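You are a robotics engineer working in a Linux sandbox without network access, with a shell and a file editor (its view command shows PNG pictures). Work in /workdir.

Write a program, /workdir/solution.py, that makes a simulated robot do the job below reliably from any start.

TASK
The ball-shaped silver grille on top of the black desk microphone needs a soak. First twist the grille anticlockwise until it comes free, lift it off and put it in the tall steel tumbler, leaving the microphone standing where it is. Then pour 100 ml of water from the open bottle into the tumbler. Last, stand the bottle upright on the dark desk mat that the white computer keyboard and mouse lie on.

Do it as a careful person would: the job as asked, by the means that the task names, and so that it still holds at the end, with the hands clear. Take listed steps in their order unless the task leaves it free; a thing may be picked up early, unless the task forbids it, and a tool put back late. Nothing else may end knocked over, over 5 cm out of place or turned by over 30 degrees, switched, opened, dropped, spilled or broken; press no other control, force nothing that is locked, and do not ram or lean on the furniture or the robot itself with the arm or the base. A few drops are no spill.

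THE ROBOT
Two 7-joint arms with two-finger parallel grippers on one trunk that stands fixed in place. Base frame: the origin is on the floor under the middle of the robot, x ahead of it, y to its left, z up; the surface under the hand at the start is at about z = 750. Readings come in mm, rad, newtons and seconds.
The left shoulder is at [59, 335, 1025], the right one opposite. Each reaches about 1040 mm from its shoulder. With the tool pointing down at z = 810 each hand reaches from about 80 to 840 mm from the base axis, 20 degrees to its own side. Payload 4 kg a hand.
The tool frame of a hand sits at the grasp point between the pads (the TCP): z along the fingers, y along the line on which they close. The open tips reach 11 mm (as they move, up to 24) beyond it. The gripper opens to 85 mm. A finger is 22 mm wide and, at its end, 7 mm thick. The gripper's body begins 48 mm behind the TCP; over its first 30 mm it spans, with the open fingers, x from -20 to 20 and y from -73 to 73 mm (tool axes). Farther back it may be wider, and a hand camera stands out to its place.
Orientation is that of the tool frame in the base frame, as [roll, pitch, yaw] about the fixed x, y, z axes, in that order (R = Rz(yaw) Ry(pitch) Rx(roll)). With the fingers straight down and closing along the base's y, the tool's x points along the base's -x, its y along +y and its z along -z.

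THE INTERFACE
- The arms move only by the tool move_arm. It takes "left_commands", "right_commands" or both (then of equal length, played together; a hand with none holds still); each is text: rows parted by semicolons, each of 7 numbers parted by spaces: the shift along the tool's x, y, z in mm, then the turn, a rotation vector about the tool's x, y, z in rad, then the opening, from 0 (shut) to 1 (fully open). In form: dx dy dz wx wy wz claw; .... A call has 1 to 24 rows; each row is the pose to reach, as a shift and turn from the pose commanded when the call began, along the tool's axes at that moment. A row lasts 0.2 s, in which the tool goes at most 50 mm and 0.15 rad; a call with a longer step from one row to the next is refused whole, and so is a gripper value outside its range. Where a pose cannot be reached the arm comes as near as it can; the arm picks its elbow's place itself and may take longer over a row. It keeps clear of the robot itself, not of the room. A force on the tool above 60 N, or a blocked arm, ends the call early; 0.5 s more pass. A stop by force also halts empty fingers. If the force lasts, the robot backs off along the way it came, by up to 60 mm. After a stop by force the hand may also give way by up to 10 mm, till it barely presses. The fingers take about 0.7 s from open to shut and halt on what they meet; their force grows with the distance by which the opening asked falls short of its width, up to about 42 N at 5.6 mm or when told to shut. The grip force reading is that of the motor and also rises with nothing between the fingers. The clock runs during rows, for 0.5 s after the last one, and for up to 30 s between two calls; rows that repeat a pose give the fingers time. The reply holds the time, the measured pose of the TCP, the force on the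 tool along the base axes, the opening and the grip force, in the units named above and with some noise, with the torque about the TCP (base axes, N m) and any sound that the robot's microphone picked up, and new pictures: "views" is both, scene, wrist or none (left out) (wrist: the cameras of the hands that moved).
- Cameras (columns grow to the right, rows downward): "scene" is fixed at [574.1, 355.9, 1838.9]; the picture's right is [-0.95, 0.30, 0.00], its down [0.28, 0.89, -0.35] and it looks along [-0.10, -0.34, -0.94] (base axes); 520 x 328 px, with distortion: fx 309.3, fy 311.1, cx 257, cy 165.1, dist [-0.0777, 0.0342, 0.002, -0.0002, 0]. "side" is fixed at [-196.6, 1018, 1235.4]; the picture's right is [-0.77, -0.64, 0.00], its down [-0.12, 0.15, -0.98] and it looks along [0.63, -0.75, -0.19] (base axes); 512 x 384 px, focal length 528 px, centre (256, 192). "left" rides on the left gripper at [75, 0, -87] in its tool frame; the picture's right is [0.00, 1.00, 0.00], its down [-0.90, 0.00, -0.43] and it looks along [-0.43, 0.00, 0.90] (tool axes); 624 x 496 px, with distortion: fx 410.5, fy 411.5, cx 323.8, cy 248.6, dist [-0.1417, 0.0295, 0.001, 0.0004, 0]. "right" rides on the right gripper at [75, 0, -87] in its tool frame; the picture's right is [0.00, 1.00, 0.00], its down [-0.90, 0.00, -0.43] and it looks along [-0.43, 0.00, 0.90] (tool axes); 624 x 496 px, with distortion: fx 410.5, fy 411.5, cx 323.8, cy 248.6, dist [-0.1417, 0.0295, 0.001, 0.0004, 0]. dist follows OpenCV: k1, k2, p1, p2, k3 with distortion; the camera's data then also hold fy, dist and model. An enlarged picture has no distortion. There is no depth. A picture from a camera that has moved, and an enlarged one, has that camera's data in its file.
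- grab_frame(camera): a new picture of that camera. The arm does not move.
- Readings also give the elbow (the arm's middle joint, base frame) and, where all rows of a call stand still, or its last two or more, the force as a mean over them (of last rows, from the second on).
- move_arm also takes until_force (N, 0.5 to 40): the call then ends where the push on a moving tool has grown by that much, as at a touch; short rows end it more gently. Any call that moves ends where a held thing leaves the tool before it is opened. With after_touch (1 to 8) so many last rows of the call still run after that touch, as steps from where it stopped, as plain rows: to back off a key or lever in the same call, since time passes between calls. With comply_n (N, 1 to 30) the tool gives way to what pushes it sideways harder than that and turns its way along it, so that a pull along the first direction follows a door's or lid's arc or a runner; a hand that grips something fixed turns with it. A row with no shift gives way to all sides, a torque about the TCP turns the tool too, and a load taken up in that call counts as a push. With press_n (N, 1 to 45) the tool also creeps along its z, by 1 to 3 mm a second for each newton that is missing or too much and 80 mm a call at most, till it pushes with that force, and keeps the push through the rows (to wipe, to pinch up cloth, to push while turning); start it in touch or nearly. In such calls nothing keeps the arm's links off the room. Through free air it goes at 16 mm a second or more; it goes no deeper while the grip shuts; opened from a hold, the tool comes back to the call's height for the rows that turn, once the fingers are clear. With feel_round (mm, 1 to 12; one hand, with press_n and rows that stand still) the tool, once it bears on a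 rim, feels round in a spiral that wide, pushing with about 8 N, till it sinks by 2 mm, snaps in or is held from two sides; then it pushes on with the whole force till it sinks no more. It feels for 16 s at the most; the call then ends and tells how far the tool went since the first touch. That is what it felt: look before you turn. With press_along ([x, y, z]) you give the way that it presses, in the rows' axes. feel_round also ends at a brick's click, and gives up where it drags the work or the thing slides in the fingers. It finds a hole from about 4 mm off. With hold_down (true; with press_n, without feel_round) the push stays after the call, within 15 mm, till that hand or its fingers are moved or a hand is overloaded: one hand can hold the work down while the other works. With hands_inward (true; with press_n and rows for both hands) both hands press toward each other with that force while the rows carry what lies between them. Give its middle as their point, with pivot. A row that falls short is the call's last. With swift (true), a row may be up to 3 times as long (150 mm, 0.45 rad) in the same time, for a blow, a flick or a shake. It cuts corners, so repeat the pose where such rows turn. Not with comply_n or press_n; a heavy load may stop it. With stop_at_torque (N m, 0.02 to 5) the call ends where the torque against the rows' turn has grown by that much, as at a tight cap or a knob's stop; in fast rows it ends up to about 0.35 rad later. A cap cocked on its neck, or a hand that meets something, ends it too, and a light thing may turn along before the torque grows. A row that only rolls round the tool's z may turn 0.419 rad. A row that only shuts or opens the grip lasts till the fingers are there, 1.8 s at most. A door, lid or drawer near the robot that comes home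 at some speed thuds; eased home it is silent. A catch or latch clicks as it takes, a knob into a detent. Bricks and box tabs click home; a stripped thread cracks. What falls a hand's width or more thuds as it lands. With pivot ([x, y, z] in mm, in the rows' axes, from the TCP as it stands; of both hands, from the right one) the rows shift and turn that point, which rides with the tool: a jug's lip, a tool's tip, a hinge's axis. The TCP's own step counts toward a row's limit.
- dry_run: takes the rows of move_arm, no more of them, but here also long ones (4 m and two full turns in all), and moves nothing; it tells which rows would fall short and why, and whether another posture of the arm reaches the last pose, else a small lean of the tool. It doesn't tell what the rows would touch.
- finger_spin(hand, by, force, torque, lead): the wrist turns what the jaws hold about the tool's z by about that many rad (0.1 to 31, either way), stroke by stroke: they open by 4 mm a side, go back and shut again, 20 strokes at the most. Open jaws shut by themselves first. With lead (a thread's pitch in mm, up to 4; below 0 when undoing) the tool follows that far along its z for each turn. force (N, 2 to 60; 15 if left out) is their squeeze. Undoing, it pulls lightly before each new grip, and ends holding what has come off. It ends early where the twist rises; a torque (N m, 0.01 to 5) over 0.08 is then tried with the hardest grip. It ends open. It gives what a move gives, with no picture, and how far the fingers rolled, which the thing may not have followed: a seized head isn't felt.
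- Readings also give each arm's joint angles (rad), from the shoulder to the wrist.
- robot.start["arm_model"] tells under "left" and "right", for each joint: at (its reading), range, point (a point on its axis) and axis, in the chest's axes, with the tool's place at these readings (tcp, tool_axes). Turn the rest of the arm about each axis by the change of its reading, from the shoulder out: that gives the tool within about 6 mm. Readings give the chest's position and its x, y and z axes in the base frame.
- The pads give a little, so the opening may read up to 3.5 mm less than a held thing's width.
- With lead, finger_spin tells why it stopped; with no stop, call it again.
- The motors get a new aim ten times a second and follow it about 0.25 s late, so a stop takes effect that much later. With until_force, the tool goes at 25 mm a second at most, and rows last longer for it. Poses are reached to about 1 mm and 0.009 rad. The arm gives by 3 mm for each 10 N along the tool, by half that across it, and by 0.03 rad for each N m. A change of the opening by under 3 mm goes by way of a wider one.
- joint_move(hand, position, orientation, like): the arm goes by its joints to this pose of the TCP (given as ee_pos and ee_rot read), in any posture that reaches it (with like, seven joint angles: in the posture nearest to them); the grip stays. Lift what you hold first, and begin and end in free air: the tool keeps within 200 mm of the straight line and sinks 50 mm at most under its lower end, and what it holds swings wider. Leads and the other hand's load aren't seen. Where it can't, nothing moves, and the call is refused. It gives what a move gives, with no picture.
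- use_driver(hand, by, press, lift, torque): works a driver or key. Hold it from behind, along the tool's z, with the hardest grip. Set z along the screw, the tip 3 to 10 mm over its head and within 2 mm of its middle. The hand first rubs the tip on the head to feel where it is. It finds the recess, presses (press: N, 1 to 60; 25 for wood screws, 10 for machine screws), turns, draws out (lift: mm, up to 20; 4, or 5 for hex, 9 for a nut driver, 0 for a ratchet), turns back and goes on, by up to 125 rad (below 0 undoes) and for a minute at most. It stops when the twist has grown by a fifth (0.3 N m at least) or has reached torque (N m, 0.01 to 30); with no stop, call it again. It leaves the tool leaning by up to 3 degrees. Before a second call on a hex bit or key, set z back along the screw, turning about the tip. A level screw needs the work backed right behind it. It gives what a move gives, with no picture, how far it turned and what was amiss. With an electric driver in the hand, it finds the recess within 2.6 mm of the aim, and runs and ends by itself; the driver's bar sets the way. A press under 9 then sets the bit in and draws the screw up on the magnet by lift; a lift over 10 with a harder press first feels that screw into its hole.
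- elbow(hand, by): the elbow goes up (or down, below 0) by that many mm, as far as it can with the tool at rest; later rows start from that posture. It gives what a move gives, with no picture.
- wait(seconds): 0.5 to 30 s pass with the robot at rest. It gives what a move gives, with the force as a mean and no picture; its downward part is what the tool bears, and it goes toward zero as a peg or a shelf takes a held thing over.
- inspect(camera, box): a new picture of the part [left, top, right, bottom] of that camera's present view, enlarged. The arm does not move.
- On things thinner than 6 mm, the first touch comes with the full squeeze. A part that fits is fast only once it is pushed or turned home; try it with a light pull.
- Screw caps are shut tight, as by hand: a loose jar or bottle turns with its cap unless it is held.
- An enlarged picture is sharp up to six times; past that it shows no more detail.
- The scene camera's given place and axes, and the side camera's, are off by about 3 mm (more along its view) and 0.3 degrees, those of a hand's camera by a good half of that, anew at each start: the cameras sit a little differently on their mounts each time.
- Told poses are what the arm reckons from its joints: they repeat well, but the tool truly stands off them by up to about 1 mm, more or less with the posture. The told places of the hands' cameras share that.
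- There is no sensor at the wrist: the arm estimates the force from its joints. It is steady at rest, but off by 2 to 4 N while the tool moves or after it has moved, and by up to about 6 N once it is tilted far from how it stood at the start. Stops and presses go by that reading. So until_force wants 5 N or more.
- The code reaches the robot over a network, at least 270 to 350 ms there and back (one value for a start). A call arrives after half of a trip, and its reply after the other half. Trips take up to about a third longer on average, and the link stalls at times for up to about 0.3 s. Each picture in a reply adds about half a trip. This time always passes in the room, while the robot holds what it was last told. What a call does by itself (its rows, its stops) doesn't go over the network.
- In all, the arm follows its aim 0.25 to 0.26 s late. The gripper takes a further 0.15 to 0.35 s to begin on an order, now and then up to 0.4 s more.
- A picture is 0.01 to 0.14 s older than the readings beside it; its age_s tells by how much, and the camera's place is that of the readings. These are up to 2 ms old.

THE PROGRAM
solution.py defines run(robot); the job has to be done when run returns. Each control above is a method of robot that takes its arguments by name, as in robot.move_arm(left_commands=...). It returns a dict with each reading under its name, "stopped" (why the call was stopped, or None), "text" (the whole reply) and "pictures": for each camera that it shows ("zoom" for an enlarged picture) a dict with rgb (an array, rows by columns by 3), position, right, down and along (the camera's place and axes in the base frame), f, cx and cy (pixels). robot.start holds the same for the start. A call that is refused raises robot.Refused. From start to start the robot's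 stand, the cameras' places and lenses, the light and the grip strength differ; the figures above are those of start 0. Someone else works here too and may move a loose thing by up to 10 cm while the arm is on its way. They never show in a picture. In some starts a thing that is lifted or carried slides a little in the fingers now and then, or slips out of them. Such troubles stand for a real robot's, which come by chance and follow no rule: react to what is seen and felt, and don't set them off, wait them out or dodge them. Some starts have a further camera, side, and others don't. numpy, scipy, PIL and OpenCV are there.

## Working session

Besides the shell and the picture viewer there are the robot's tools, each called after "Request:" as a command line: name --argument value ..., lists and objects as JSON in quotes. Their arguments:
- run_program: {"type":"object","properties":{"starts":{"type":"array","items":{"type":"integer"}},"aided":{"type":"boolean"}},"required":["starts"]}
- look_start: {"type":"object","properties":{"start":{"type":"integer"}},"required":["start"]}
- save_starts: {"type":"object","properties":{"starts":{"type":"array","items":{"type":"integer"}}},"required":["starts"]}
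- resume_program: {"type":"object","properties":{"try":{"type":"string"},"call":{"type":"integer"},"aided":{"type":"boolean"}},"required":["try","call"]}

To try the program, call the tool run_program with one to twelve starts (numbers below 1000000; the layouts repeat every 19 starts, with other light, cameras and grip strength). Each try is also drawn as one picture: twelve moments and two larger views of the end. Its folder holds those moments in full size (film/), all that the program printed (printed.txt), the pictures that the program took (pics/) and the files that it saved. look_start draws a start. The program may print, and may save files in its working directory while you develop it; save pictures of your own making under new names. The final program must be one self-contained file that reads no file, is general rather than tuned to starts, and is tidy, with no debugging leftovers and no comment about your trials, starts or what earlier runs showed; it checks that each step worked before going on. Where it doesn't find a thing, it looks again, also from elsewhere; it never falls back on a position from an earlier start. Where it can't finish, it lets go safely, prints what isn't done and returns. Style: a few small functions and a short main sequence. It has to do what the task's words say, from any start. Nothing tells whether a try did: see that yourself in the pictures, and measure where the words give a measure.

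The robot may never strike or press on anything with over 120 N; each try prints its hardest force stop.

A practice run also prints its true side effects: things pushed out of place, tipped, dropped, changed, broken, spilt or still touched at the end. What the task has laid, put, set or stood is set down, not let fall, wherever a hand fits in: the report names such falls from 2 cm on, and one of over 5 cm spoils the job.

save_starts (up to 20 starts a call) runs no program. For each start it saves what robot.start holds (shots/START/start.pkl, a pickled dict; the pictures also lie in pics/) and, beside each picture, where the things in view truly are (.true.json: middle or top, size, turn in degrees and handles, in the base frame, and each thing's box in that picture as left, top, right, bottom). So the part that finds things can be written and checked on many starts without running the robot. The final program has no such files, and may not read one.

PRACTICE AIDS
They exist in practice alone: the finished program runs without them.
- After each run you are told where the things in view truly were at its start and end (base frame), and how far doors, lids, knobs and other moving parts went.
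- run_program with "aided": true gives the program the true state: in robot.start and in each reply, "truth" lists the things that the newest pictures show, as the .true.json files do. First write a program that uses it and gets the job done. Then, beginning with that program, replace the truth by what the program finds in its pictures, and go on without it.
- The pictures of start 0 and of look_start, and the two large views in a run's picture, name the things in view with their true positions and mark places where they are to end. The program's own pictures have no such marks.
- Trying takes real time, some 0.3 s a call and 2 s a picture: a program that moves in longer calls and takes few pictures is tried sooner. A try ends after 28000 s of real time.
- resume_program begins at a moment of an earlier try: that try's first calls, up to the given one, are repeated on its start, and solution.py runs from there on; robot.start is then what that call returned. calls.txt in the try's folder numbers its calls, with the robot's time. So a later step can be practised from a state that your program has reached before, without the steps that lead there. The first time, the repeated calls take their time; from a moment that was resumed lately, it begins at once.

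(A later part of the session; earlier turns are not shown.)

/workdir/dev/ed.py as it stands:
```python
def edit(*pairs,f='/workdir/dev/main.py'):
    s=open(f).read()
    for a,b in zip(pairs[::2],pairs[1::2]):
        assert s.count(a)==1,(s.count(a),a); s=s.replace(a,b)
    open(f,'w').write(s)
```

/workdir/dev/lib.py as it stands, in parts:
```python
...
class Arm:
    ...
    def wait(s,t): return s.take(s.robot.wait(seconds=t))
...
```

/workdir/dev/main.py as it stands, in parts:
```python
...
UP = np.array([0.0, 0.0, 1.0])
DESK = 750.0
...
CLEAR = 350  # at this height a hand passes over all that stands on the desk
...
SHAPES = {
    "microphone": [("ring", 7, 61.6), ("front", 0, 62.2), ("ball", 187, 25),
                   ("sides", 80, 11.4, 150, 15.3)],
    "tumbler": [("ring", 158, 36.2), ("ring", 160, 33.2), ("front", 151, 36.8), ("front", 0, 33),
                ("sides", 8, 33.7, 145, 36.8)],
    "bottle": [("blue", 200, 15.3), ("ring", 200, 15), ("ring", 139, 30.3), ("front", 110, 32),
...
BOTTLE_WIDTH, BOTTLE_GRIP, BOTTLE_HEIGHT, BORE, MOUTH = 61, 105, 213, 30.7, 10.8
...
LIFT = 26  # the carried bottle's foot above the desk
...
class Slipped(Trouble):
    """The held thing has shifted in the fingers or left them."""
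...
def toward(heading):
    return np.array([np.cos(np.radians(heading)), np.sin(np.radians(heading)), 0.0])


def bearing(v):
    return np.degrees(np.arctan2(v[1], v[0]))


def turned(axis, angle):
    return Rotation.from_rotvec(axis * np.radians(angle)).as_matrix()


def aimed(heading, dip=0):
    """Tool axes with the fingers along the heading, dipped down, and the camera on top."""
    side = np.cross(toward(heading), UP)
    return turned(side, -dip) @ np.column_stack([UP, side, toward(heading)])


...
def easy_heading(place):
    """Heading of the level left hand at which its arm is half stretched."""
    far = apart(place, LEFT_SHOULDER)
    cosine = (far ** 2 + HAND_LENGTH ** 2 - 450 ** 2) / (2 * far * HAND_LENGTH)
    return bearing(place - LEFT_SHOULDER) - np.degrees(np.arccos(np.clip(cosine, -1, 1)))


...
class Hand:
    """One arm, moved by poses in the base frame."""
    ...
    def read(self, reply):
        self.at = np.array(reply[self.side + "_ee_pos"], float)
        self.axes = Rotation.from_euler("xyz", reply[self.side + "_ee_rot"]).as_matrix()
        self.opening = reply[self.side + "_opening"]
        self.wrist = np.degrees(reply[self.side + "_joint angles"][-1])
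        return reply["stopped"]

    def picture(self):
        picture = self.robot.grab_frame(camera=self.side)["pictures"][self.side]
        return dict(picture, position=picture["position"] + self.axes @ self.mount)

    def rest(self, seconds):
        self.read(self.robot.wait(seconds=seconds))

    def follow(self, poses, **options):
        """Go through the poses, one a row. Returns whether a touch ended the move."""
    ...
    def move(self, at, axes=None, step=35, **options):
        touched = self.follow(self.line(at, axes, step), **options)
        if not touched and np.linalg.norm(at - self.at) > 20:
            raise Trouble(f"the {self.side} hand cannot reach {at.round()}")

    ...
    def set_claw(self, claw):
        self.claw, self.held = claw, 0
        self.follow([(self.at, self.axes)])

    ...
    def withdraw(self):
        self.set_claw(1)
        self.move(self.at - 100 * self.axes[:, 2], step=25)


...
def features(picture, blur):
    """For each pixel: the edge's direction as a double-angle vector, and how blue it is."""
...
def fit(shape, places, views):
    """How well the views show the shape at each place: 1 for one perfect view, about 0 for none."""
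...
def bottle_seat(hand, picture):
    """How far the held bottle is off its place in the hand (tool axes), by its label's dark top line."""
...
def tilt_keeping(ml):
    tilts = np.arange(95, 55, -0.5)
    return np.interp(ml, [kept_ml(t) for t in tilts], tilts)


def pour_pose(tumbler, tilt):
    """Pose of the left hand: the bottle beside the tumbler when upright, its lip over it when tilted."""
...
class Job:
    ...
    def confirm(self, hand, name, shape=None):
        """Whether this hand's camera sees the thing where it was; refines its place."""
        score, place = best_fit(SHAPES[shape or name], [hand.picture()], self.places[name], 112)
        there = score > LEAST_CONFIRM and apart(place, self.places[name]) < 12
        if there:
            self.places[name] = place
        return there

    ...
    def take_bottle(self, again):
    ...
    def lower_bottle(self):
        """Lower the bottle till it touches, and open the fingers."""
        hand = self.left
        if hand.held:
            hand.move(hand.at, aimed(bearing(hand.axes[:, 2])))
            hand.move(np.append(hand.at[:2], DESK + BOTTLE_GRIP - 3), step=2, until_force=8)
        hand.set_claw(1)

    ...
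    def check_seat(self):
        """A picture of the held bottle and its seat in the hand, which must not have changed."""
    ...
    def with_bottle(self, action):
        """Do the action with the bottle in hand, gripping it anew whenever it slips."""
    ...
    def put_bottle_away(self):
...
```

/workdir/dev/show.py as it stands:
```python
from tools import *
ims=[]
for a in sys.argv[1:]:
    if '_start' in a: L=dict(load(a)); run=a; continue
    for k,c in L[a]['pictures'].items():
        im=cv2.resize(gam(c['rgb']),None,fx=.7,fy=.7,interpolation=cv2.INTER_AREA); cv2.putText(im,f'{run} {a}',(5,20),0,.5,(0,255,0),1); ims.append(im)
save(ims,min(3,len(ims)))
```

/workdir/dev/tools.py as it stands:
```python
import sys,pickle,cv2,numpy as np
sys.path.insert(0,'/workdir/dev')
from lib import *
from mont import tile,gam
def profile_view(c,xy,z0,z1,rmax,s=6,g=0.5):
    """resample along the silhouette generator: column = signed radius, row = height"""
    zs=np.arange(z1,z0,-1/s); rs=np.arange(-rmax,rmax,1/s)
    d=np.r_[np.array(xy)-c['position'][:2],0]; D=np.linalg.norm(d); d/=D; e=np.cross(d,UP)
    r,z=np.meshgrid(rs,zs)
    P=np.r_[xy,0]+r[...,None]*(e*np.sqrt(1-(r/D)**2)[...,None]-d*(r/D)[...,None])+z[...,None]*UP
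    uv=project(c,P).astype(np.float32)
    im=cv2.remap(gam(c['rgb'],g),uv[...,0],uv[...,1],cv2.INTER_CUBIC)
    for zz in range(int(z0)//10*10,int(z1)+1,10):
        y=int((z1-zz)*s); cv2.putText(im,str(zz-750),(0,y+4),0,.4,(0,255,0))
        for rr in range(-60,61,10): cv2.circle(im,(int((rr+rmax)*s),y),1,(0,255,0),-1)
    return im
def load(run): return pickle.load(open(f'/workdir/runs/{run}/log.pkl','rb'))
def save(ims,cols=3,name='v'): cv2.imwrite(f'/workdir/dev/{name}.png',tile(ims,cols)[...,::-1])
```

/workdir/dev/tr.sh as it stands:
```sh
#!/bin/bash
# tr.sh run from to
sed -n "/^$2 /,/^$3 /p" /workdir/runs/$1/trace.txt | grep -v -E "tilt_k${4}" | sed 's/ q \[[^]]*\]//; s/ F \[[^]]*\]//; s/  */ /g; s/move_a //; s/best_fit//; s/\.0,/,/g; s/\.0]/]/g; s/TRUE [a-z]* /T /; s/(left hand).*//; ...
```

```bash
cd /workdir/dev; cp main.py main_v3.py; cat ed.py; cat > /tmp/e.py <<'E'
import sys; sys.path.insert(0,'/workdir/dev')
from ed import edit
edit('''        self.read(self.robot.wait(seconds=seconds))
''','''        self.read(self.robot.wait(seconds=seconds))
        if self.opening < self.held - 4:
            self.held = self.opening if self.opening > 15 else 0
            raise Slipped("the fingers have closed further")
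''',
'''        if stopped and self.held:
            self.rest(0.5)
        if self.opening < self.held - 10:
            self.held = 0
            raise Slipped(f"the {self.side} hand lost its hold")
''','''        if self.held and (stopped or self.opening < self.held - 4):
            self.rest(0.5)
''',
'''    if contrast.max() < 0.42:
''','''    if np.median((above - line)[contrast.argmax()]) < 0.18:
''',
'''def water_level(''','''def bottle_lean(hand, picture):
    """The turn about the fingers by which the bottle in them is off the upright."""
    maps = features(picture, 1.5)
    feet = np.mgrid[-6:7:3, -6:7:3, -BOTTLE_HEIGHT:10 - BOTTLE_GRIP:3].reshape(3, -1).T

    def score(turn):
        camera = {axis: picture[axis] @ turn for axis in ("right", "down", "along")}
        camera["position"] = (picture["position"] - hand.at) @ turn
        return fit(SHAPES["bottle"], feet, [({**picture, **camera}, maps)]).max()

    return max((turned(hand.axes[:, 2], angle) for angle in range(-26, 27, 2)), key=score)


def water_level(''',
'''        hand = self.left
        self.lower_bottle()
        hand.move(np.append(hand.at[:2], DESK + BOTTLE_GRIP), step=5, until_force=10)
        if bottle_seat(hand, hand.picture()) is None or not hand.grip(BOTTLE_WIDTH):
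            hand.withdraw()
            hand.rise()
        return bool(hand.held)
''','''        hand = self.left
        level = aimed(bearing(hand.axes[:, 2]))
        if hand.tilt() > 3:
            grip = np.interp(hand.opening, [26, 57, 59], [200, 155, 135])  # how high up the fingers can be
            hand.move(hand.above(grip + 15), level)
            hand.move(hand.at, bottle_lean(hand, self.right.picture()).T @ level)
        self.lower_bottle()
        hand.move(hand.above(BOTTLE_GRIP), level, step=5, until_force=10)
        seat = bottle_seat(hand, hand.picture())
        if seat is not None:
            hand.move(hand.at + seat[2] * hand.axes[:, 2])
        if seat is None or not hand.grip(BOTTLE_WIDTH):
            hand.withdraw()
            hand.rise()
        return bool(hand.held)
''',
'''            hand.move(hand.at, aimed(bearing(hand.axes[:, 2])))
            hand.move(np.append(hand.at[:2], DESK + BOTTLE_GRIP - 3), step=2, until_force=8)
''','''            hand.move(hand.above(BOTTLE_GRIP - 3), step=2, until_force=8)
''',
'''    def rise(self):
        self.move(np.append(self.at[:2], DESK + CLEAR), aimed(''','''    def above(self, height):
        return np.append(self.at[:2], DESK + height)

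    def rise(self):
        self.move(self.above(CLEAR), aimed(''',
'''np.append(hand.at[:2], DESK + 260)''','''hand.above(260)''',
'''np.append(hand.at[:2], DESK + 25)''','''hand.above(25)''',
'''        try:
            hand.follow([pour_pose(tumbler, t) for t in np.linspace(5, 70, 14)])
            self.check_seat()
            if not self.confirm(self.right, "tumbler", "covered tumbler"):
                return None
            self.content -= ml
            tilt = tilt_keeping(self.content) + extra
            hand.follow([pour_pose(tumbler, t) for t in np.linspace(70, tilt - 1, 14)])
            for _ in range(4):
                if hand.tilt() < tilt - 0.1:
                    hand.move(*pour_pose(tumbler, tilt - 0.1))
            hand.rest(5.0)
            return hand.tilt()
        finally:
            hand.follow([pour_pose(tumbler, t) for t in hand.tilt() * (1 - np.linspace(0, 1, 21)[1:] ** 1.3)])
''','''        hand.follow([pour_pose(tumbler, t) for t in range(5, 41, 5)])
        hand.follow([pour_pose(tumbler, t) for t in range(45, 71, 5)])
        self.check_seat()
        tilt = None
        if self.confirm(self.right, "tumbler", "covered tumbler"):
            self.content -= ml
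            tilt = tilt_keeping(self.content) + extra
            hand.follow([pour_pose(tumbler, t) for t in np.linspace(70, tilt - 1, 14)])
            for _ in range(4):
                if hand.tilt() < tilt - 0.1:
                    hand.move(*pour_pose(tumbler, tilt - 0.1))
            hand.rest(5.0)
            tilt = hand.tilt()
        back = [pour_pose(tumbler, t) for t in hand.tilt() * (1 - np.linspace(0, 1, 21)[1:] ** 1.3)]
        hand.follow(back[:12])
        if hand.follow(back[12:], until_force=10):
            raise Slipped("its foot touches the desk")
        return tilt
''')
E
python /tmp/e.py; cat > res.py <<'E'

def _run(robot):
    job=Job(robot); h=job.left
    job.places={'microphone':np.array([470,-180,750.]),'tumbler':np.array([499,48.8,750.]),'bottle':np.array([471.5,199,750.])}
    job.mat=np.array([[680,y,753.] for y in range(100,300,4)]); job.full=job.content=403.5
    h.claw=0; h.held=h.opening
    job.take_bottle(True); job.with_bottle(job.pour_rest); job.put_bottle_away()
E
cat main.py wrap.py res.py > ../solution.py; sed -n 84,90p ../runs/013_start25/calls.txt | cut -c1-150; tail -12 ../runs/013_start23/trace.txt | cut -c1-150
```

```text
def edit(*pairs,f='/workdir/dev/main.py'):
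    s=open(f).read()
    for a,b in zip(pairs[::2],pairs[1::2]):
        assert s.count(a)==1,(s.count(a),a); s=s.replace(a,b)
    open(f,'w').write(s)
84 189.9 s wait
85 190.3 s grab_frame
86 191.1 s grab_frame
87 195.0 s move_arm
88 195.3 s grab_frame
89 200.6 s move_arm
90 202.2 s move_arm
85 198 move_a l [743.5  39.9 880.9] t0.22 F [-2.  2. -6.] o 60.1 31.3 q [-0.   1.2 -0.4  1.8  0.5 -1.2  0.2] 
86 202 move_a l [744.2  39.  859.3] t0.10 F [-2.  0. -3.] o 60.1 30.7 q [-0.   1.3 -0.4  1.7  0.6 -1.2  0.3] stopped in row 15 (left hand): the force 
      TRUE water bottle [743.0, 40.0, 860.0] 0
87 203 wait l [743.9  39.5 859.4] t0.01 F [-2.  0. -3.] o 60.1 30.7 q [-0.   1.3 -0.4  1.7  0.6 -1.2  0.2] 
      TRUE water bottle [743.0, 41.0, 860.0] 0
88 204 move_a l [743.9  39.5 859.4] t0.01 F [-2.  1. -4.] o 85.2 0.1 q [-0.   1.3 -0.4  1.7  0.6 -1.2  0.2] 
      TRUE water bottle [743.0, 41.0, 859.0] 0
89 205 move_a l [743.9  39.5 859.3] t0.01 F [-2.  1. -3.] o 85.2 0.1 q [-0.   1.3 -0.4  1.7  0.6 -1.2  0.2] 
90 207 move_a l [664.3 101.  859.2] t0.01 F [-2.  1. -4.] o 85.2 0.0 q [-0.2  1.3 -0.4  2.   0.7 -1.5  0.3] 
91 210 move_a l [ 664.5  101.1 1099.5] t15.00 F [-2.  0. -2.] o 85.2 0.0 q [-0.3  0.5 -0.6  2.   0.7 -0.5 -0.2] 
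92 pic left
     best_fit ['bottle'] 0.58 [743.  40. 753.]
```

```bash
cd /workdir/dev; sed -i 's/\[680,y,753.\] for y in range(100,300,4)/[735,y,753.] for y in range(120,300,4)/' res.py; cat main.py wrap.py res.py > ../solution.py
```

```text
(no output)
```

Request:
resume_program --try "013_start25" --call 87 --aided true

```text
start 25: the program crashed; ended at 200 s after 2 calls; force stops 0; side effects: water is still touched; picture: runs/014_start25/film.png
truly, at the start (base frame, mm): desk microphone middle [470.0, -180.0, 840.0], turned -90.0 degrees; water bottle middle [470.0, 200.0, 856.0], turned -90.0 degrees; steel tumbler middle [500.0, 50.0, 830.0], turned -90.0 degrees; desk mat middle [766.0, 305.0, 751.0], turned -91.0 degrees; microphone grille middle [470.0, -180.0, 939.0], turned -90.0 degrees; microphone lead middle [473.0, -241.0, 768.0]; microphone plug middle [350.0, -100.0, 759.0], turned 0.0 degrees
truly, at the end (base frame, mm): desk microphone middle [470.0, -180.0, 840.0], turned -90.0 degrees; water bottle middle [611.0, 44.0, 867.0], turned -77.0 degrees; steel tumbler middle [500.0, 51.0, 830.0], turned -90.0 degrees; desk mat middle [766.0, 305.0, 751.0], turned -91.0 degrees; microphone grille middle [494.0, 53.0, 778.0], turned 171.0 degrees; computer mouse middle [837.0, 40.0, 767.0], turned -112.0 degrees; number pad comma key middle [808.0, 123.0, 759.0], slid to -0.0 (shut 0.0, open 2.0); number pad point key middle [808.0, 142.0, 759.0], slid to -0.0 (shut 0.0, open 2.0); number pad ok key middle [826.0, 123.0, 760.0], slid to -0.0 (shut 0.0, open 2.0); number pad zero key middle [808.0, 170.0, 759.0], slid to -0.0 (shut 0.0, open 2.0); number pad three key middle [827.0, 142.0, 760.0], slid to -0.0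 (shut 0.0, open 2.0); number pad two key middle [827.0, 160.0, 760.0], slid to -0.0 (shut 0.0, open 2.0); number pad equals key middle [845.0, 123.0, 761.0], slid to -0.0 (shut 0.0, open 2.0); mouse button middle [862.0, 29.0, 766.0], slid to -0.0 (shut 0.0, open 1.0); arrow right key middle [808.0, 201.0, 759.0], slid to -0.0 (shut 0.0, open 2.0); number pad six key middle [845.0, 141.0, 761.0], slid to -0.0 (shut 0.0, open 2.0)
truly, parts that move: number pad comma key slides from 0 (shut) to 2 (open) mm: -0 at the start, -0 to -0 on the way, -0 at the end; number pad point key slides from 0 (shut) to 2 (open) mm: -0 at the start, -0 to -0 on the way, -0 at the end; number pad ok key slides from 0 (shut) to 2 (open) mm: -0 at the start, -0 to -0 on the way, -0 at the end; number pad zero key slides from 0 (shut) to 2 (open) mm: -0 at the start, -0 to -0 on the way, -0 at the end; number pad three key slides from 0 (shut) to 2 (open) mm: -0 at the start, -0 to -0 on the way, -0 at the end; arrow right key slides from 0 (shut) to 2 (open) mm: -0 at the start, -0 to -0 on the way, -0 at the end; number pad two key slides from 0 (shut) to 2 (open) mm: -0 at the start, -0 to -0 on the way, -0 at the end; menu key slides from 0 (shut) to 2 (open) mm: -0 at the start, -0 to -0 on the way, -0 at the end
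calls 2 pics 0 real 8
Traceback (most recent call last):
  File "solution.py", line 764, in run
    try: _run(p)
         ~~~~^^^
  File "solution.py", line 772, in _run
    job.take_bottle(True); job.with_bottle(job.pour_rest); job.put_bottle_away()
    ~~~~~~~~~~~~~~~^^^^^^
  File "solution.py", line 583, in take_bottle
    if not (again and self.grip_bottle_again()):
                      ~~~~~~~~~~~~~~~~~~~~~~^^
  File "solution.py", line 569, in grip_bottle_again
    hand.move(hand.above(grip + 15), level)
    ~~~~~~~~~^^^^^^^^^^^^^^^^^^^^^^^^^^^^^^
  File "solution.py", line 161, in move
    touched = self.follow(self.line(at, axes, step), **options)
  File "solution.py", line 148, in follow
    self.rest(0.5)
    ~~~~~~~~~^^^^^
  File "solution.py", line 139, in rest
    raise Slipped("the fingers have closed further")
<run_path>.Slipped: the fingers have closed further
```

```bash
cd /workdir; cat runs/014_start25/trace.txt | cut -c1-250; cd dev; sed -i 's/job.take_bottle(True); job.with_bottle(job.pour_rest)/todo=[1]\n    def act():\n        if todo: todo.pop(); raise Slipped("x")\n        job.pour_rest()\n    job.with_bottle(act)/' res.py; cat res.py; cat main.py wrap.py res.py > ../solution.py
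```

```text
1 199 move_a l [612.2  44.9 928.6] t0.91 F [-3.  2. -5.] o 42.9 27.3 q [-0.2  1.2 -0.3  1.4  1.8 -1.4 -0.6] 
      TRUE desk microphone [470.0, -180.0, 840.0] 0
      TRUE water bottle [611.0, 44.0, 867.0] 2
      TRUE steel tumbler [500.0, 51.0, 830.0] 0
      TRUE microphone grille [494.0, 53.0, 778.0] 70
2 200 wait l [612.2  44.9 928.7] t0.91 F [-3.  2. -6.] o 42.9 27.3 q [-0.2  1.2 -0.3  1.4  1.8 -1.4 -0.6] 

def _run(robot):
    job=Job(robot); h=job.left
    job.places={'microphone':np.array([470,-180,750.]),'tumbler':np.array([499,48.8,750.]),'bottle':np.array([471.5,199,750.])}
    job.mat=np.array([[735,y,753.] for y in range(120,300,4)]); job.full=job.content=403.5
    h.claw=0; h.held=h.opening
    todo=[1]
    def act():
        if todo: todo.pop(); raise Slipped("x")
        job.pour_rest()
    job.with_bottle(act); job.put_bottle_away()
```

Request:
resume_program --try "013_start25" --call 87 --aided true

```text
start 25: the program ran to its end; ended at 314 s after 69 calls; force stops 0; side effects: none; picture: runs/015_start25/film.png
truly, at the start (base frame, mm): desk microphone middle [470.0, -180.0, 840.0], turned -90.0 degrees; water bottle middle [470.0, 200.0, 856.0], turned -90.0 degrees; steel tumbler middle [500.0, 50.0, 830.0], turned -90.0 degrees; desk mat middle [766.0, 305.0, 751.0], turned -91.0 degrees; microphone grille middle [470.0, -180.0, 939.0], turned -90.0 degrees; microphone lead middle [473.0, -241.0, 768.0]; microphone plug middle [350.0, -100.0, 759.0], turned 0.0 degrees
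truly, at the end (base frame, mm): desk microphone middle [470.0, -180.0, 840.0], turned -90.0 degrees; water bottle middle [736.0, 118.0, 859.0], turned -28.0 degrees; steel tumbler middle [500.0, 51.0, 830.0], turned -90.0 degrees; desk mat middle [766.0, 305.0, 751.0], turned -91.0 degrees; microphone plug middle [350.0, -100.0, 759.0], turned 0.0 degrees; microphone grille middle [494.0, 53.0, 778.0], turned 171.0 degrees; microphone lead middle [473.0, -241.0, 768.0]; arrow right key middle [808.0, 201.0, 759.0], slid to -0.0 (shut 0.0, open 2.0); number pad zero key middle [808.0, 170.0, 759.0], slid to -0.0 (shut 0.0, open 2.0); arrow down key middle [809.0, 220.0, 759.0], slid to -0.0 (shut 0.0, open 2.0); number pad point key middle [808.0, 142.0, 759.0], slid to -0.0 (shut 0.0, open 2.0); arrow left key middle [809.0, 239.0, 759.0], slid to -0.0 (shut 0.0, open 2.0); number pad comma key middle [808.0, 123.0, 759.0], slid to -0.0 (shut 0.0, open 2.0); number pad one key middle [827.0, 179.0, 760.0], slid to -0.0 (shut 0.0, open 2.0); number pad two key middle [827.0, 160.0, 760.0], slid to -0.0 (shut 0.0, open 2.0); right ctrl key middle [809.0, 266.0, 759.0], slid to -0.0 (shut 0.0, open 2.0)
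truly, parts that move: number pad comma key slides from 0 (shut) to 2 (open) mm: -0 at the start, -0 to -0 on the way, -0 at the end; number pad point key slides from 0 (shut) to 2 (open) mm: -0 at the start, -0 to -0 on the way, -0 at the end; number pad ok key slides from 0 (shut) to 2 (open) mm: -0 at the start, -0 to -0 on the way, -0 at the end; number pad zero key slides from 0 (shut) to 2 (open) mm: -0 at the start, -0 to -0 on the way, -0 at the end; number pad three key slides from 0 (shut) to 2 (open) mm: -0 at the start, -0 to -0 on the way, -0 at the end; number pad two key slides from 0 (shut) to 2 (open) mm: -0 at the start, -0 to -0 on the way, -0 at the end; number pad equals key slides from 0 (shut) to 2 (open) mm: -0 at the start, -0 to -0 on the way, -0 at the end; mouse button slides from 0 (shut) to 1 (open) mm: -0 at the start, -0 to -0 on the way, -0 at the end
The bottle slipped: x
The bottle slipped: the fingers have closed further
The bottle slipped: it sits differently in the fingers
Poured 99 ml.
calls 69 pics 21 real 602
```

```bash
cd /workdir; dev/tr.sh 015_start25 1 69 '|grille|tumbler .[0-9]|microphone'; cd dev; python show.py 015_start25 7 
```

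```text
1 198 l [611.8 45.1 928.1] t0.91 o 47.1 26.4  T bottle [611, 44, 872] 2
2 199 wait l [611.9 45.2 928.3] t1.02 o 47.1 26.5  T bottle [611, 44, 873] 2
3 202 l [611.8 44.8 915.6] t1.02 o 47.1 26.7 stopped in row 7  T bottle [611, 44, 860] 2
4 203 wait l [611.9 45.2 915.8] t0.68 o 47.1 26.8  T bottle [611, 45, 860] 2
5 205 l [611.9 45.2 915.9] t0.68 o 85.2 0.1  T bottle [608, 45, 859] 0
6 208 l [611.9 44.7 854.8] t0.10 o 85.2 0.1 7 pic left bottle_seat [ 6.1 4. -1.7]
8 210 l [611.6 46.3 854.5] t0.01 o 85.2 0.0 
9 212 l [611.5 46.4 855.7] t0.50 o 59.7 28.8  T bottle [612, 44, 860] 210 pic left bottle_seat [ 3.2 -2. 3.9]
11 214 l [612.1 46.8 880. ] t0.16 o 59.1 28.4  T bottle [612, 44, 884] 212 pic left bottle_seat [ 1.9 -2. 5. ]13 pic right  ['tumbler'] 0.74 [497.8 49.3]
14 217 l [618.3 44.4 881.2] t0.10 o 58.8 28.3  T bottle [618, 42, 883] 0
15 218 wait l [618.3 44.5 881.4] t0.05 o 58.8 27.4  T bottle [618, 43, 881] 116 pic left T bottle [618, 43, 880] 1 bottle_seat [-3.8 -1. 3.5]
17 223 l [618.5 44.3 860.8] t0.05 o 58.8 26.6 stopped in row 15  T bottle [618, 42, 860] 1
18 224 wait l [618.5 44.5 860.8] t0.01 o 58.8 26.6  T bottle [618, 43, 860] 1
19 226 l [618.6 44.4 861.2] t0.01 o 85.2 0.1  T bottle [618, 41, 859] 0
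20 227 l [618.5 44.7 854.1] t0.01 o 85.2 0.0 21 pic left bottle_seat [ 6.4 -1. 2.8]
22 229 l [618. 41.8 854.6] t0.01 o 85.2 0.1 
23 231 l [618.3 41.9 854.8] t0.01 o 58.8 28.5  T bottle [618, 40, 860] 024 pic left bottle_seat [ 3.3 -1. 3.1]
25 233 l [617.4 41.4 879.7] t0.01 o 58.8 29.1  T bottle [617, 40, 885] 026 pic left T bottle [618, 40, 885] 0 bottle_seat [ 4. -1. 3.]27 pic right  ['tumbler'] 0.74 [497.8 49.5]
28 236 l [619. 45. 881.4] t0.01 o 58.8 28.7  T bottle [619, 44, 887] 0
29 238 wait l [619. 45. 881.4] t0.01 o 58.8 28.9 30 pic left bottle_seat [ 3.7 -1. 2.4] water_level 137.5 exp 138.331 pic right  ['tumbler'] 0.73 [497.8 49.3]
32 241 l [619.6 45.5 900.9] t39.92 o 58.8 28.8  T bottle [616, 44, 905] 40
33 243 l [609.7 45.1 904.9] t70.12 o 58.8 28.8  T bottle [605, 43, 907] 7034 pic left T bottle [605, 43, 906] 70 bottle_seat [2.3 0. 4.4]35 pic right  ['covered tumbler'] 0.70 [498. 49.3]
36 248 l [614.2 45.4 924. ] t80.20 o 58.8 28.4  T bottle [609, 44, 925] 80
37 249 l [613.8 44.4 926.5] t81.12 o 58.8 28.8  T bottle [609, 43, 927] 81
38 250 l [614.5 45.5 925.6] t81.12 o 58.8 29.0  T bottle [610, 44, 926] 81
39 251 l [613.8 44.3 925.8] t81.12 o 58.8 28.8  T bottle [609, 43, 927] 81
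40 252 l [614.5 45.2 926.7] t81.41 o 58.8 28.8  T bottle [610, 44, 927] 82
41 258 wait l [614.4 45. 926.6] t81.41 o 58.8 28.6  T bottle [609, 44, 927] 81
42 262 l [618.8 44.6 899.8] t39.18 o 58.8 28.8  T bottle [616, 43, 904] 39
43 264 l [618.3 45. 880.9] t0.01 o 58.8 28.6  T bottle [618, 43, 886] 044 pic right  ['tumbler'] 0.72 [497.8 49.3]
45 266 l [618.6 45.1 881.6] t0.10 o 58.8 28.8  T bottle [618, 43, 887] 0
46 268 wait l [618.6 45.2 881.6] t0.10 o 58.8 28.5  T bottle [618, 44, 887] 047 pic left bottle_seat [ 3.3 -1. 3. ] water_level 114.1 exp 115.648 pic right  ['tumbler'] 0.72 [498. 49.5]
49 272 l [619.3 44.8 900.2] t39.98 o 58.8 28.9  T bottle [616, 43, 904] 40
50 274 l [610.9 45.6 905. ] t69.89 o 58.8 28.6  T bottle [606, 44, 907] 7051 pic left T bottle [606, 44, 906] 70 bottle_seat [3.1 0. 3.7]52 pic right  ['covered tumbler'] 0.69 [498. 49.3]
53 279 l [613.8 45.5 927.5] t81.69 o 58.8 28.9  T bottle [609, 44, 928] 82
54 280 l [614.6 44.9 928.6] t82.49 o 58.8 29.0  T bottle [610, 43, 929] 83
55 281 l [614.6 45. 927.9] t82.78 o 58.8 28.3  T bottle [610, 44, 929] 83
56 287 wait l [614.3 45.9 928.3] t82.90 o 58.8 29.0  T bottle [609, 44, 929] 83
57 290 l [618.7 44.6 900.4] t40.32 o 58.8 28.4  T bottle [615, 43, 904] 40
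58 293 l [619.5 45.8 880.5] t0.10 o 58.8 29.0  T bottle [619, 44, 885] 059 pic right T bottle [619, 44, 886] 0  ['tumbler'] 0.70 [498. 49.5]
60 295 l [618.6 45.1 881.7] t0.33 o 58.8 29.0  T bottle [619, 43, 887] 0
61 297 wait l [618.5 45. 881.6] t0.33 o 58.8 28.7  T bottle [618, 43, 887] 062 pic left bottle_seat [ 2.7 -1. 3.4] water_level 104.8 exp 104.5
63 302 l [734.9 119.5 881.1] t0.22 o 58.8 28.6  T bottle [736, 118, 886] 0
64 306 l [735. 119.5 854.3] t0.10 o 58.8 28.9  T bottle [736, 118, 860] 0
65 308 l [735.1 119.5 854.4] t0.01 o 85.2 0.0  T bottle [736, 118, 859] 0
66 309 l [735. 119.5 854.3] t0.10 o 85.2 0.1 
67 311 l [662. 188.6 852. ] t0.10 o 85.2 0.2 
68 313 l [ 661.7 188.8 1099.7] t15.00 o 85.2 0.0 69 pic left
```

```bash
cd /workdir; tail -16 runs/013_start12/trace.txt | cut -c1-110; for f in runs/01[0123]_*/trace.txt; do grep -A14 'finger' $f | grep -E '^[0-9]+ [0-9]+ \w+ r' | grep -o ' o [0-9.]*' | tr -d '\n'; echo; done | sort | uniq -c | sort -n | tail -30; cat > /tmp/e.py <<'E'
import sys,re; sys.path.insert(0,'/workdir/dev')
from ed import edit
s=open('/workdir/dev/main.py').read()
edit(s[s.index('def bottle_lean'):s.index('def water_level')],'',
'''            hand.move(hand.above(grip + 15), level)
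            hand.move(hand.at, bottle_lean(hand, self.right.picture()).T @ level)
''','''            hand.move(hand.above(grip + 22), level)
''','[26, 57, 59], [200, 155, 135]','[26, 56, 59], [200, 155, 125]')
E
python /tmp/e.py
```

```text
      TRUE water bottle [670.0, -35.0, 882.0] 0
82 200 wait l [669.7 -33.1 880.8] t0.33 F [-4.  4. -2.] o 60.0 37.8 q [-0.   1.3 -0.3  1.3  1.6 -1.3 -0.5] 
83 pic left
     bottle_seat [-2.6  0.   3. ]
     water_level 104.1 exp 105.3
84 204 move_a l [746.8  39.5 881.7] t0.01 F [-4.  3. -0.] o 60.0 37.0 q [-0.   1.2 -0.4  1.8  0.5 -1.2  0.3] 
      TRUE water bottle [748.0, 39.0, 883.0] 0
85 205 move_a l [746.5  39.5 887.6] t0.10 F [-3.  4. -0.] o 60.0 37.8 q [-0.   1.2 -0.4  1.8  0.5 -1.2  0.3] 
      TRUE water bottle [748.0, 39.0, 889.0] 0
86 207 move_a l [746.5  39.4 887.5] t0.33 F [-2.  4.  2.] o 85.2 0.1 q [-0.   1.2 -0.4  1.8  0.5 -1.2  0.3] 
      TRUE water bottle [748.0, 39.0, 859.0] 0
87 208 move_a l [746.4  39.4 887.1] t0.33 F [-2.  4.  3.] o 85.2 0.1 q [-0.   1.2 -0.4  1.8  0.5 -1.2  0.3] 
88 210 move_a l [665.3  98.7 887.7] t0.22 F [-2.  3.  3.] o 85.2 0.0 q [-0.2  1.2 -0.4  2.1  0.6 -1.4  0.3] 
89 213 move_a l [ 665.7   98.3 1098.9] t15.00 F [-2.  3.  2.] o 85.2 0.1 q [-0.3  0.5 -0.6  2.   0.6 -0.5 -0.1
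90 pic left
     best_fit ['bottle'] 0.50 [747.5  39.2 753. ]
      1 
      1  o 50.1 o 50.1 o 49.5 o 49.5 o 49.5
      1  o 50.3 o 50.3 o 50.0 o 50.0
      1  o 50.3 o 50.3 o 50.3 o 50.3 o 50.0
      1  o 50.3 o 50.3 o 50.3 o 50.3 o 50.3
      1  o 50.3 o 50.3 o 50.7 o 50.7 o 50.7
      1  o 50.4 o 50.4 o 50.4 o 50.4
      1  o 50.4 o 50.4 o 50.4 o 50.4 o 50.4 o 50.4
      1  o 50.4 o 50.4 o 50.8 o 50.8 o 50.8
      1  o 50.5 o 50.5 o 49.9 o 49.6 o 49.6
      1  o 50.5 o 50.5 o 50.5 o 50.5
      1  o 50.6 o 50.6 o 50.6 o 50.6 o 50.6
      1  o 50.7 o 50.7 o 50.7 o 50.4 o 50.4
      1  o 50.8 o 50.8 o 50.0 o 50.0 o 49.6
      1  o 50.8 o 50.8 o 50.8 o 50.8 o 49.6
      1  o 50.8 o 50.8 o 50.8 o 50.8 o 50.0
      1  o 50.9 o 50.9 o 50.9 o 50.9
      2  o 50.9 o 50.9 o 50.9 o 50.9 o 50.9
      3  o 50.4 o 50.4 o 50.4 o 50.4 o 50.4
      3  o 50.7 o 50.7 o 50.7 o 50.7 o 50.7
      3  o 50.8 o 50.8 o 50.8 o 50.8
      5  o 50.8 o 50.8 o 50.8 o 50.8 o 50.8
```

```bash
cd /workdir/dev; cat > res2.py <<'E'

def _run(robot):
    h=Hand(robot,'left'); h.claw=0
    h.move(h.at+UP*45); h.set_claw(1); h.rest(2); h.withdraw(); h.rise()
E
cat main.py wrap.py res2.py > ../solution.py
```

```text
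(no output)
```

Request:
resume_program --try "013_start12" --call 84 --aided true

```text
start 12: the program ran to its end; ended at 215 s after 6 calls; force stops 0; side effects: none; picture: runs/016_start12/film.png
truly, at the start (base frame, mm): desk microphone middle [520.0, -280.0, 840.0], turned -90.0 degrees; water bottle middle [520.0, 100.0, 856.0], turned -90.0 degrees; steel tumbler middle [550.0, -50.0, 830.0], turned -90.0 degrees; desk mat middle [816.0, 205.0, 751.0], turned -91.0 degrees; microphone grille middle [520.0, -280.0, 939.0], turned -90.0 degrees
truly, at the end (base frame, mm): desk microphone middle [519.0, -280.0, 840.0], turned -90.0 degrees; water bottle middle [748.0, 39.0, 859.0], turned -40.0 degrees; steel tumbler middle [550.0, -49.0, 830.0], turned -90.0 degrees; desk mat middle [816.0, 205.0, 751.0], turned -91.0 degrees; microphone plug middle [400.0, -199.0, 759.0], turned 0.0 degrees; microphone grille middle [551.0, -44.0, 775.0], turned 155.0 degrees; microphone lead middle [522.0, -341.0, 768.0]; arrow right key middle [858.0, 102.0, 759.0], slid to -0.0 (shut 0.0, open 2.0); arrow down key middle [859.0, 120.0, 759.0], slid to -0.0 (shut 0.0, open 2.0); number pad zero key middle [858.0, 70.0, 759.0], slid to -0.0 (shut 0.0, open 2.0); arrow left key middle [859.0, 139.0, 759.0], slid to -0.0 (shut 0.0, open 2.0); number pad point key middle [858.0, 42.0, 759.0], slid to -0.0 (shut 0.0, open 2.0); right ctrl key middle [859.0, 166.0, 759.0], slid to -0.0 (shut 0.0, open 2.0); number pad comma key middle [858.0, 23.0, 759.0], slid to -0.0 (shut 0.0, open 2.0); number pad one key middle [877.0, 79.0, 760.0], slid to -0.0 (shut 0.0, open 2.0); arrow up key middle [877.0, 120.0, 760.0], slid to -0.0 (shut 0.0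, open 2.0)
truly, parts that move: number pad comma key slides from 0 (shut) to 2 (open) mm: -0 at the start, -0 to -0 on the way, -0 at the end; number pad point key slides from 0 (shut) to 2 (open) mm: -0 at the start, -0 to -0 on the way, -0 at the end; number pad ok key slides from 0 (shut) to 2 (open) mm: -0 at the start, -0 to -0 on the way, -0 at the end; number pad zero key slides from 0 (shut) to 2 (open) mm: -0 at the start, -0 to -0 on the way, -0 at the end; number pad three key slides from 0 (shut) to 2 (open) mm: -0 at the start, -0 to -0 on the way, -0 at the end; arrow right key slides from 0 (shut) to 2 (open) mm: -0 at the start, -0 to -0 on the way, -0 at the end; number pad two key slides from 0 (shut) to 2 (open) mm: -0 at the start, -0 to -0 on the way, -0 at the end; menu key slides from 0 (shut) to 2 (open) mm: -0 at the start, -0 to -0 on the way, -0 at the end
calls 6 pics 0 real 32
```

```bash
cd /workdir; cat runs/016_start12/trace.txt | sed 's/ q \[[^]]*\]//' | cut -c1-250; ls runs/016_start12; grep -h -i -E 'thud|sound' runs/013*/trace.txt | sed 's/ q \[[^]]*\]//' | cut -c1-250; ls shots/0/pics; python - <<'E'
import json,glob
for f in glob.glob('shots/0/pics/*.true.json')[:1]:
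    d=json.load(open(f))
    for t in (d if isinstance(d,list) else d.get('things',d)):
        if any(k in t['name'] for k in ('tumbler','grille','bottle','mat','water')): print(t)
E
```

```text
1 206 move_a l [746.6  39.4 926.6] t0.16 F [-4.  4. -0.] o 60.0 37.4 
      TRUE desk microphone [519.0, -280.0, 840.0] 0
      TRUE water bottle [748.0, 39.0, 928.0] 0
      TRUE steel tumbler [550.0, -49.0, 830.0] 0
2 207 move_a l [746.4  39.9 926.6] t0.22 F [-2.  4.  2.] o 85.2 0.1 
      TRUE water bottle [747.0, 39.0, 860.0] 0
3 210 wait l [746.4  39.9 926.5] t0.22 F [-2.  4.  2.] o 85.2 0.1 
      TRUE water bottle [748.0, 39.0, 859.0] 0
4 211 move_a l [746.4  39.9 926.5] t0.22 F [-2.  4.  2.] o 85.2 0.1 
5 213 move_a l [665.7  98.4 927. ] t0.27 F [-2.  3.  2.] o 85.2 0.0 
      TRUE microphone grille [551.0, -44.0, 775.0] 121
6 215 move_a l [ 666.    98.4 1099.9] t15.11 F [-2.  4.  2.] o 85.2 0.0 
calls.txt
film
film.png
log.pkl
printed.txt
solution.py
trace.txt
36 112 move_a r [549.5 -50.9 933.8] t90.11 F [-0. -1. -0.] o 61.2 0.1 heard: thud
36 111 move_a r [552.6 -52.3 932.5] t90.00 F [ 0. -0. -1.] o 61.1 0.1 heard: thud
36 116 move_a r [502.4  50.  932.8] t90.11 F [-1. -1.  1.] o 61.2 0.1 heard: thud
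60 165 move_a r [547.3   1.  933.1] t89.89 F [ 1. -1. -1.] o 61.9 0.1 heard: thud
60 168 move_a r [550.6   0.8 932.7] t90.11 F [0. 1. 2.] o 61.2 0.0 heard: thud
000_left.json
000_left.png
000_left.true.json
000_right.json
000_right.png
000_right.true.json
000_scene.json
000_scene.png
000_scene.true.json
000_side.json
000_side.png
000_side.true.json
{'name': 'water bottle', 'centre': [470.0, 200.0, 856.0], 'size': [64.0, 64.0, 213.0], 'yaw': -90.0, 'tilt': 0, 'foot_top_z': [750.0, 963.0], 'box': [244, 224, 275, 327]}
{'name': 'steel tumbler', 'centre': [500.0, 50.0, 830.0], 'size': [74.0, 72.0, 160.0], 'yaw': -90.0, 'tilt': 0, 'foot_top_z': [750.0, 910.0], 'box': [274, 228, 306, 302]}
{'name': 'desk mat', 'centre': [766.0, 305.0, 751.0], 'size': [1200.0, 326.0, 3.0], 'yaw': -91.0, 'tilt': 0, 'foot_top_z': [750.0, 753.0], 'box': [0, 244, 330, 384]}
{'name': 'microphone grille', 'centre': [470.0, -180.0, 939.0], 'size': [51.0, 51.0, 45.0], 'yaw': -90.0, 'tilt': 0, 'foot_top_z': [916.0, 961.0], 'box': [341, 197, 362, 216]}
```

```bash
cd /workdir/dev; cat > /tmp/e.py <<'E'
import sys,re; sys.path.insert(0,'/workdir/dev')
from ed import edit
edit('''    def carry_bottle(self, goal, heading):''','''    def skim(self, poses):
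        """Move the bottle low over the desk, feeling for its foot to catch."""
        if self.left.follow(poses, until_force=10):
            raise Slipped("its foot touches something")

    def carry_bottle(self, goal, heading):''',
'''        hand.follow([(tumbler + toward(angle) * far + UP * (BOTTLE_GRIP + LIFT), aimed(h))
                     for angle,''','''        self.skim([(tumbler + toward(angle) * far + UP * (BOTTLE_GRIP + LIFT), aimed(h))
                   for angle,''',
'''        if hand.follow(back[12:], until_force=10):
            raise Slipped("its foot touches the desk")
''','''        self.skim(back[12:])
''',
'''easy_heading(spot)))
        self.lower_bottle()
''','''easy_heading(spot)))
        self.check_seat()
        self.lower_bottle()
''')
E
python /tmp/e.py; cat main.py wrap.py > ../solution.py; python -c "import main"
```

```text
(no output)
```

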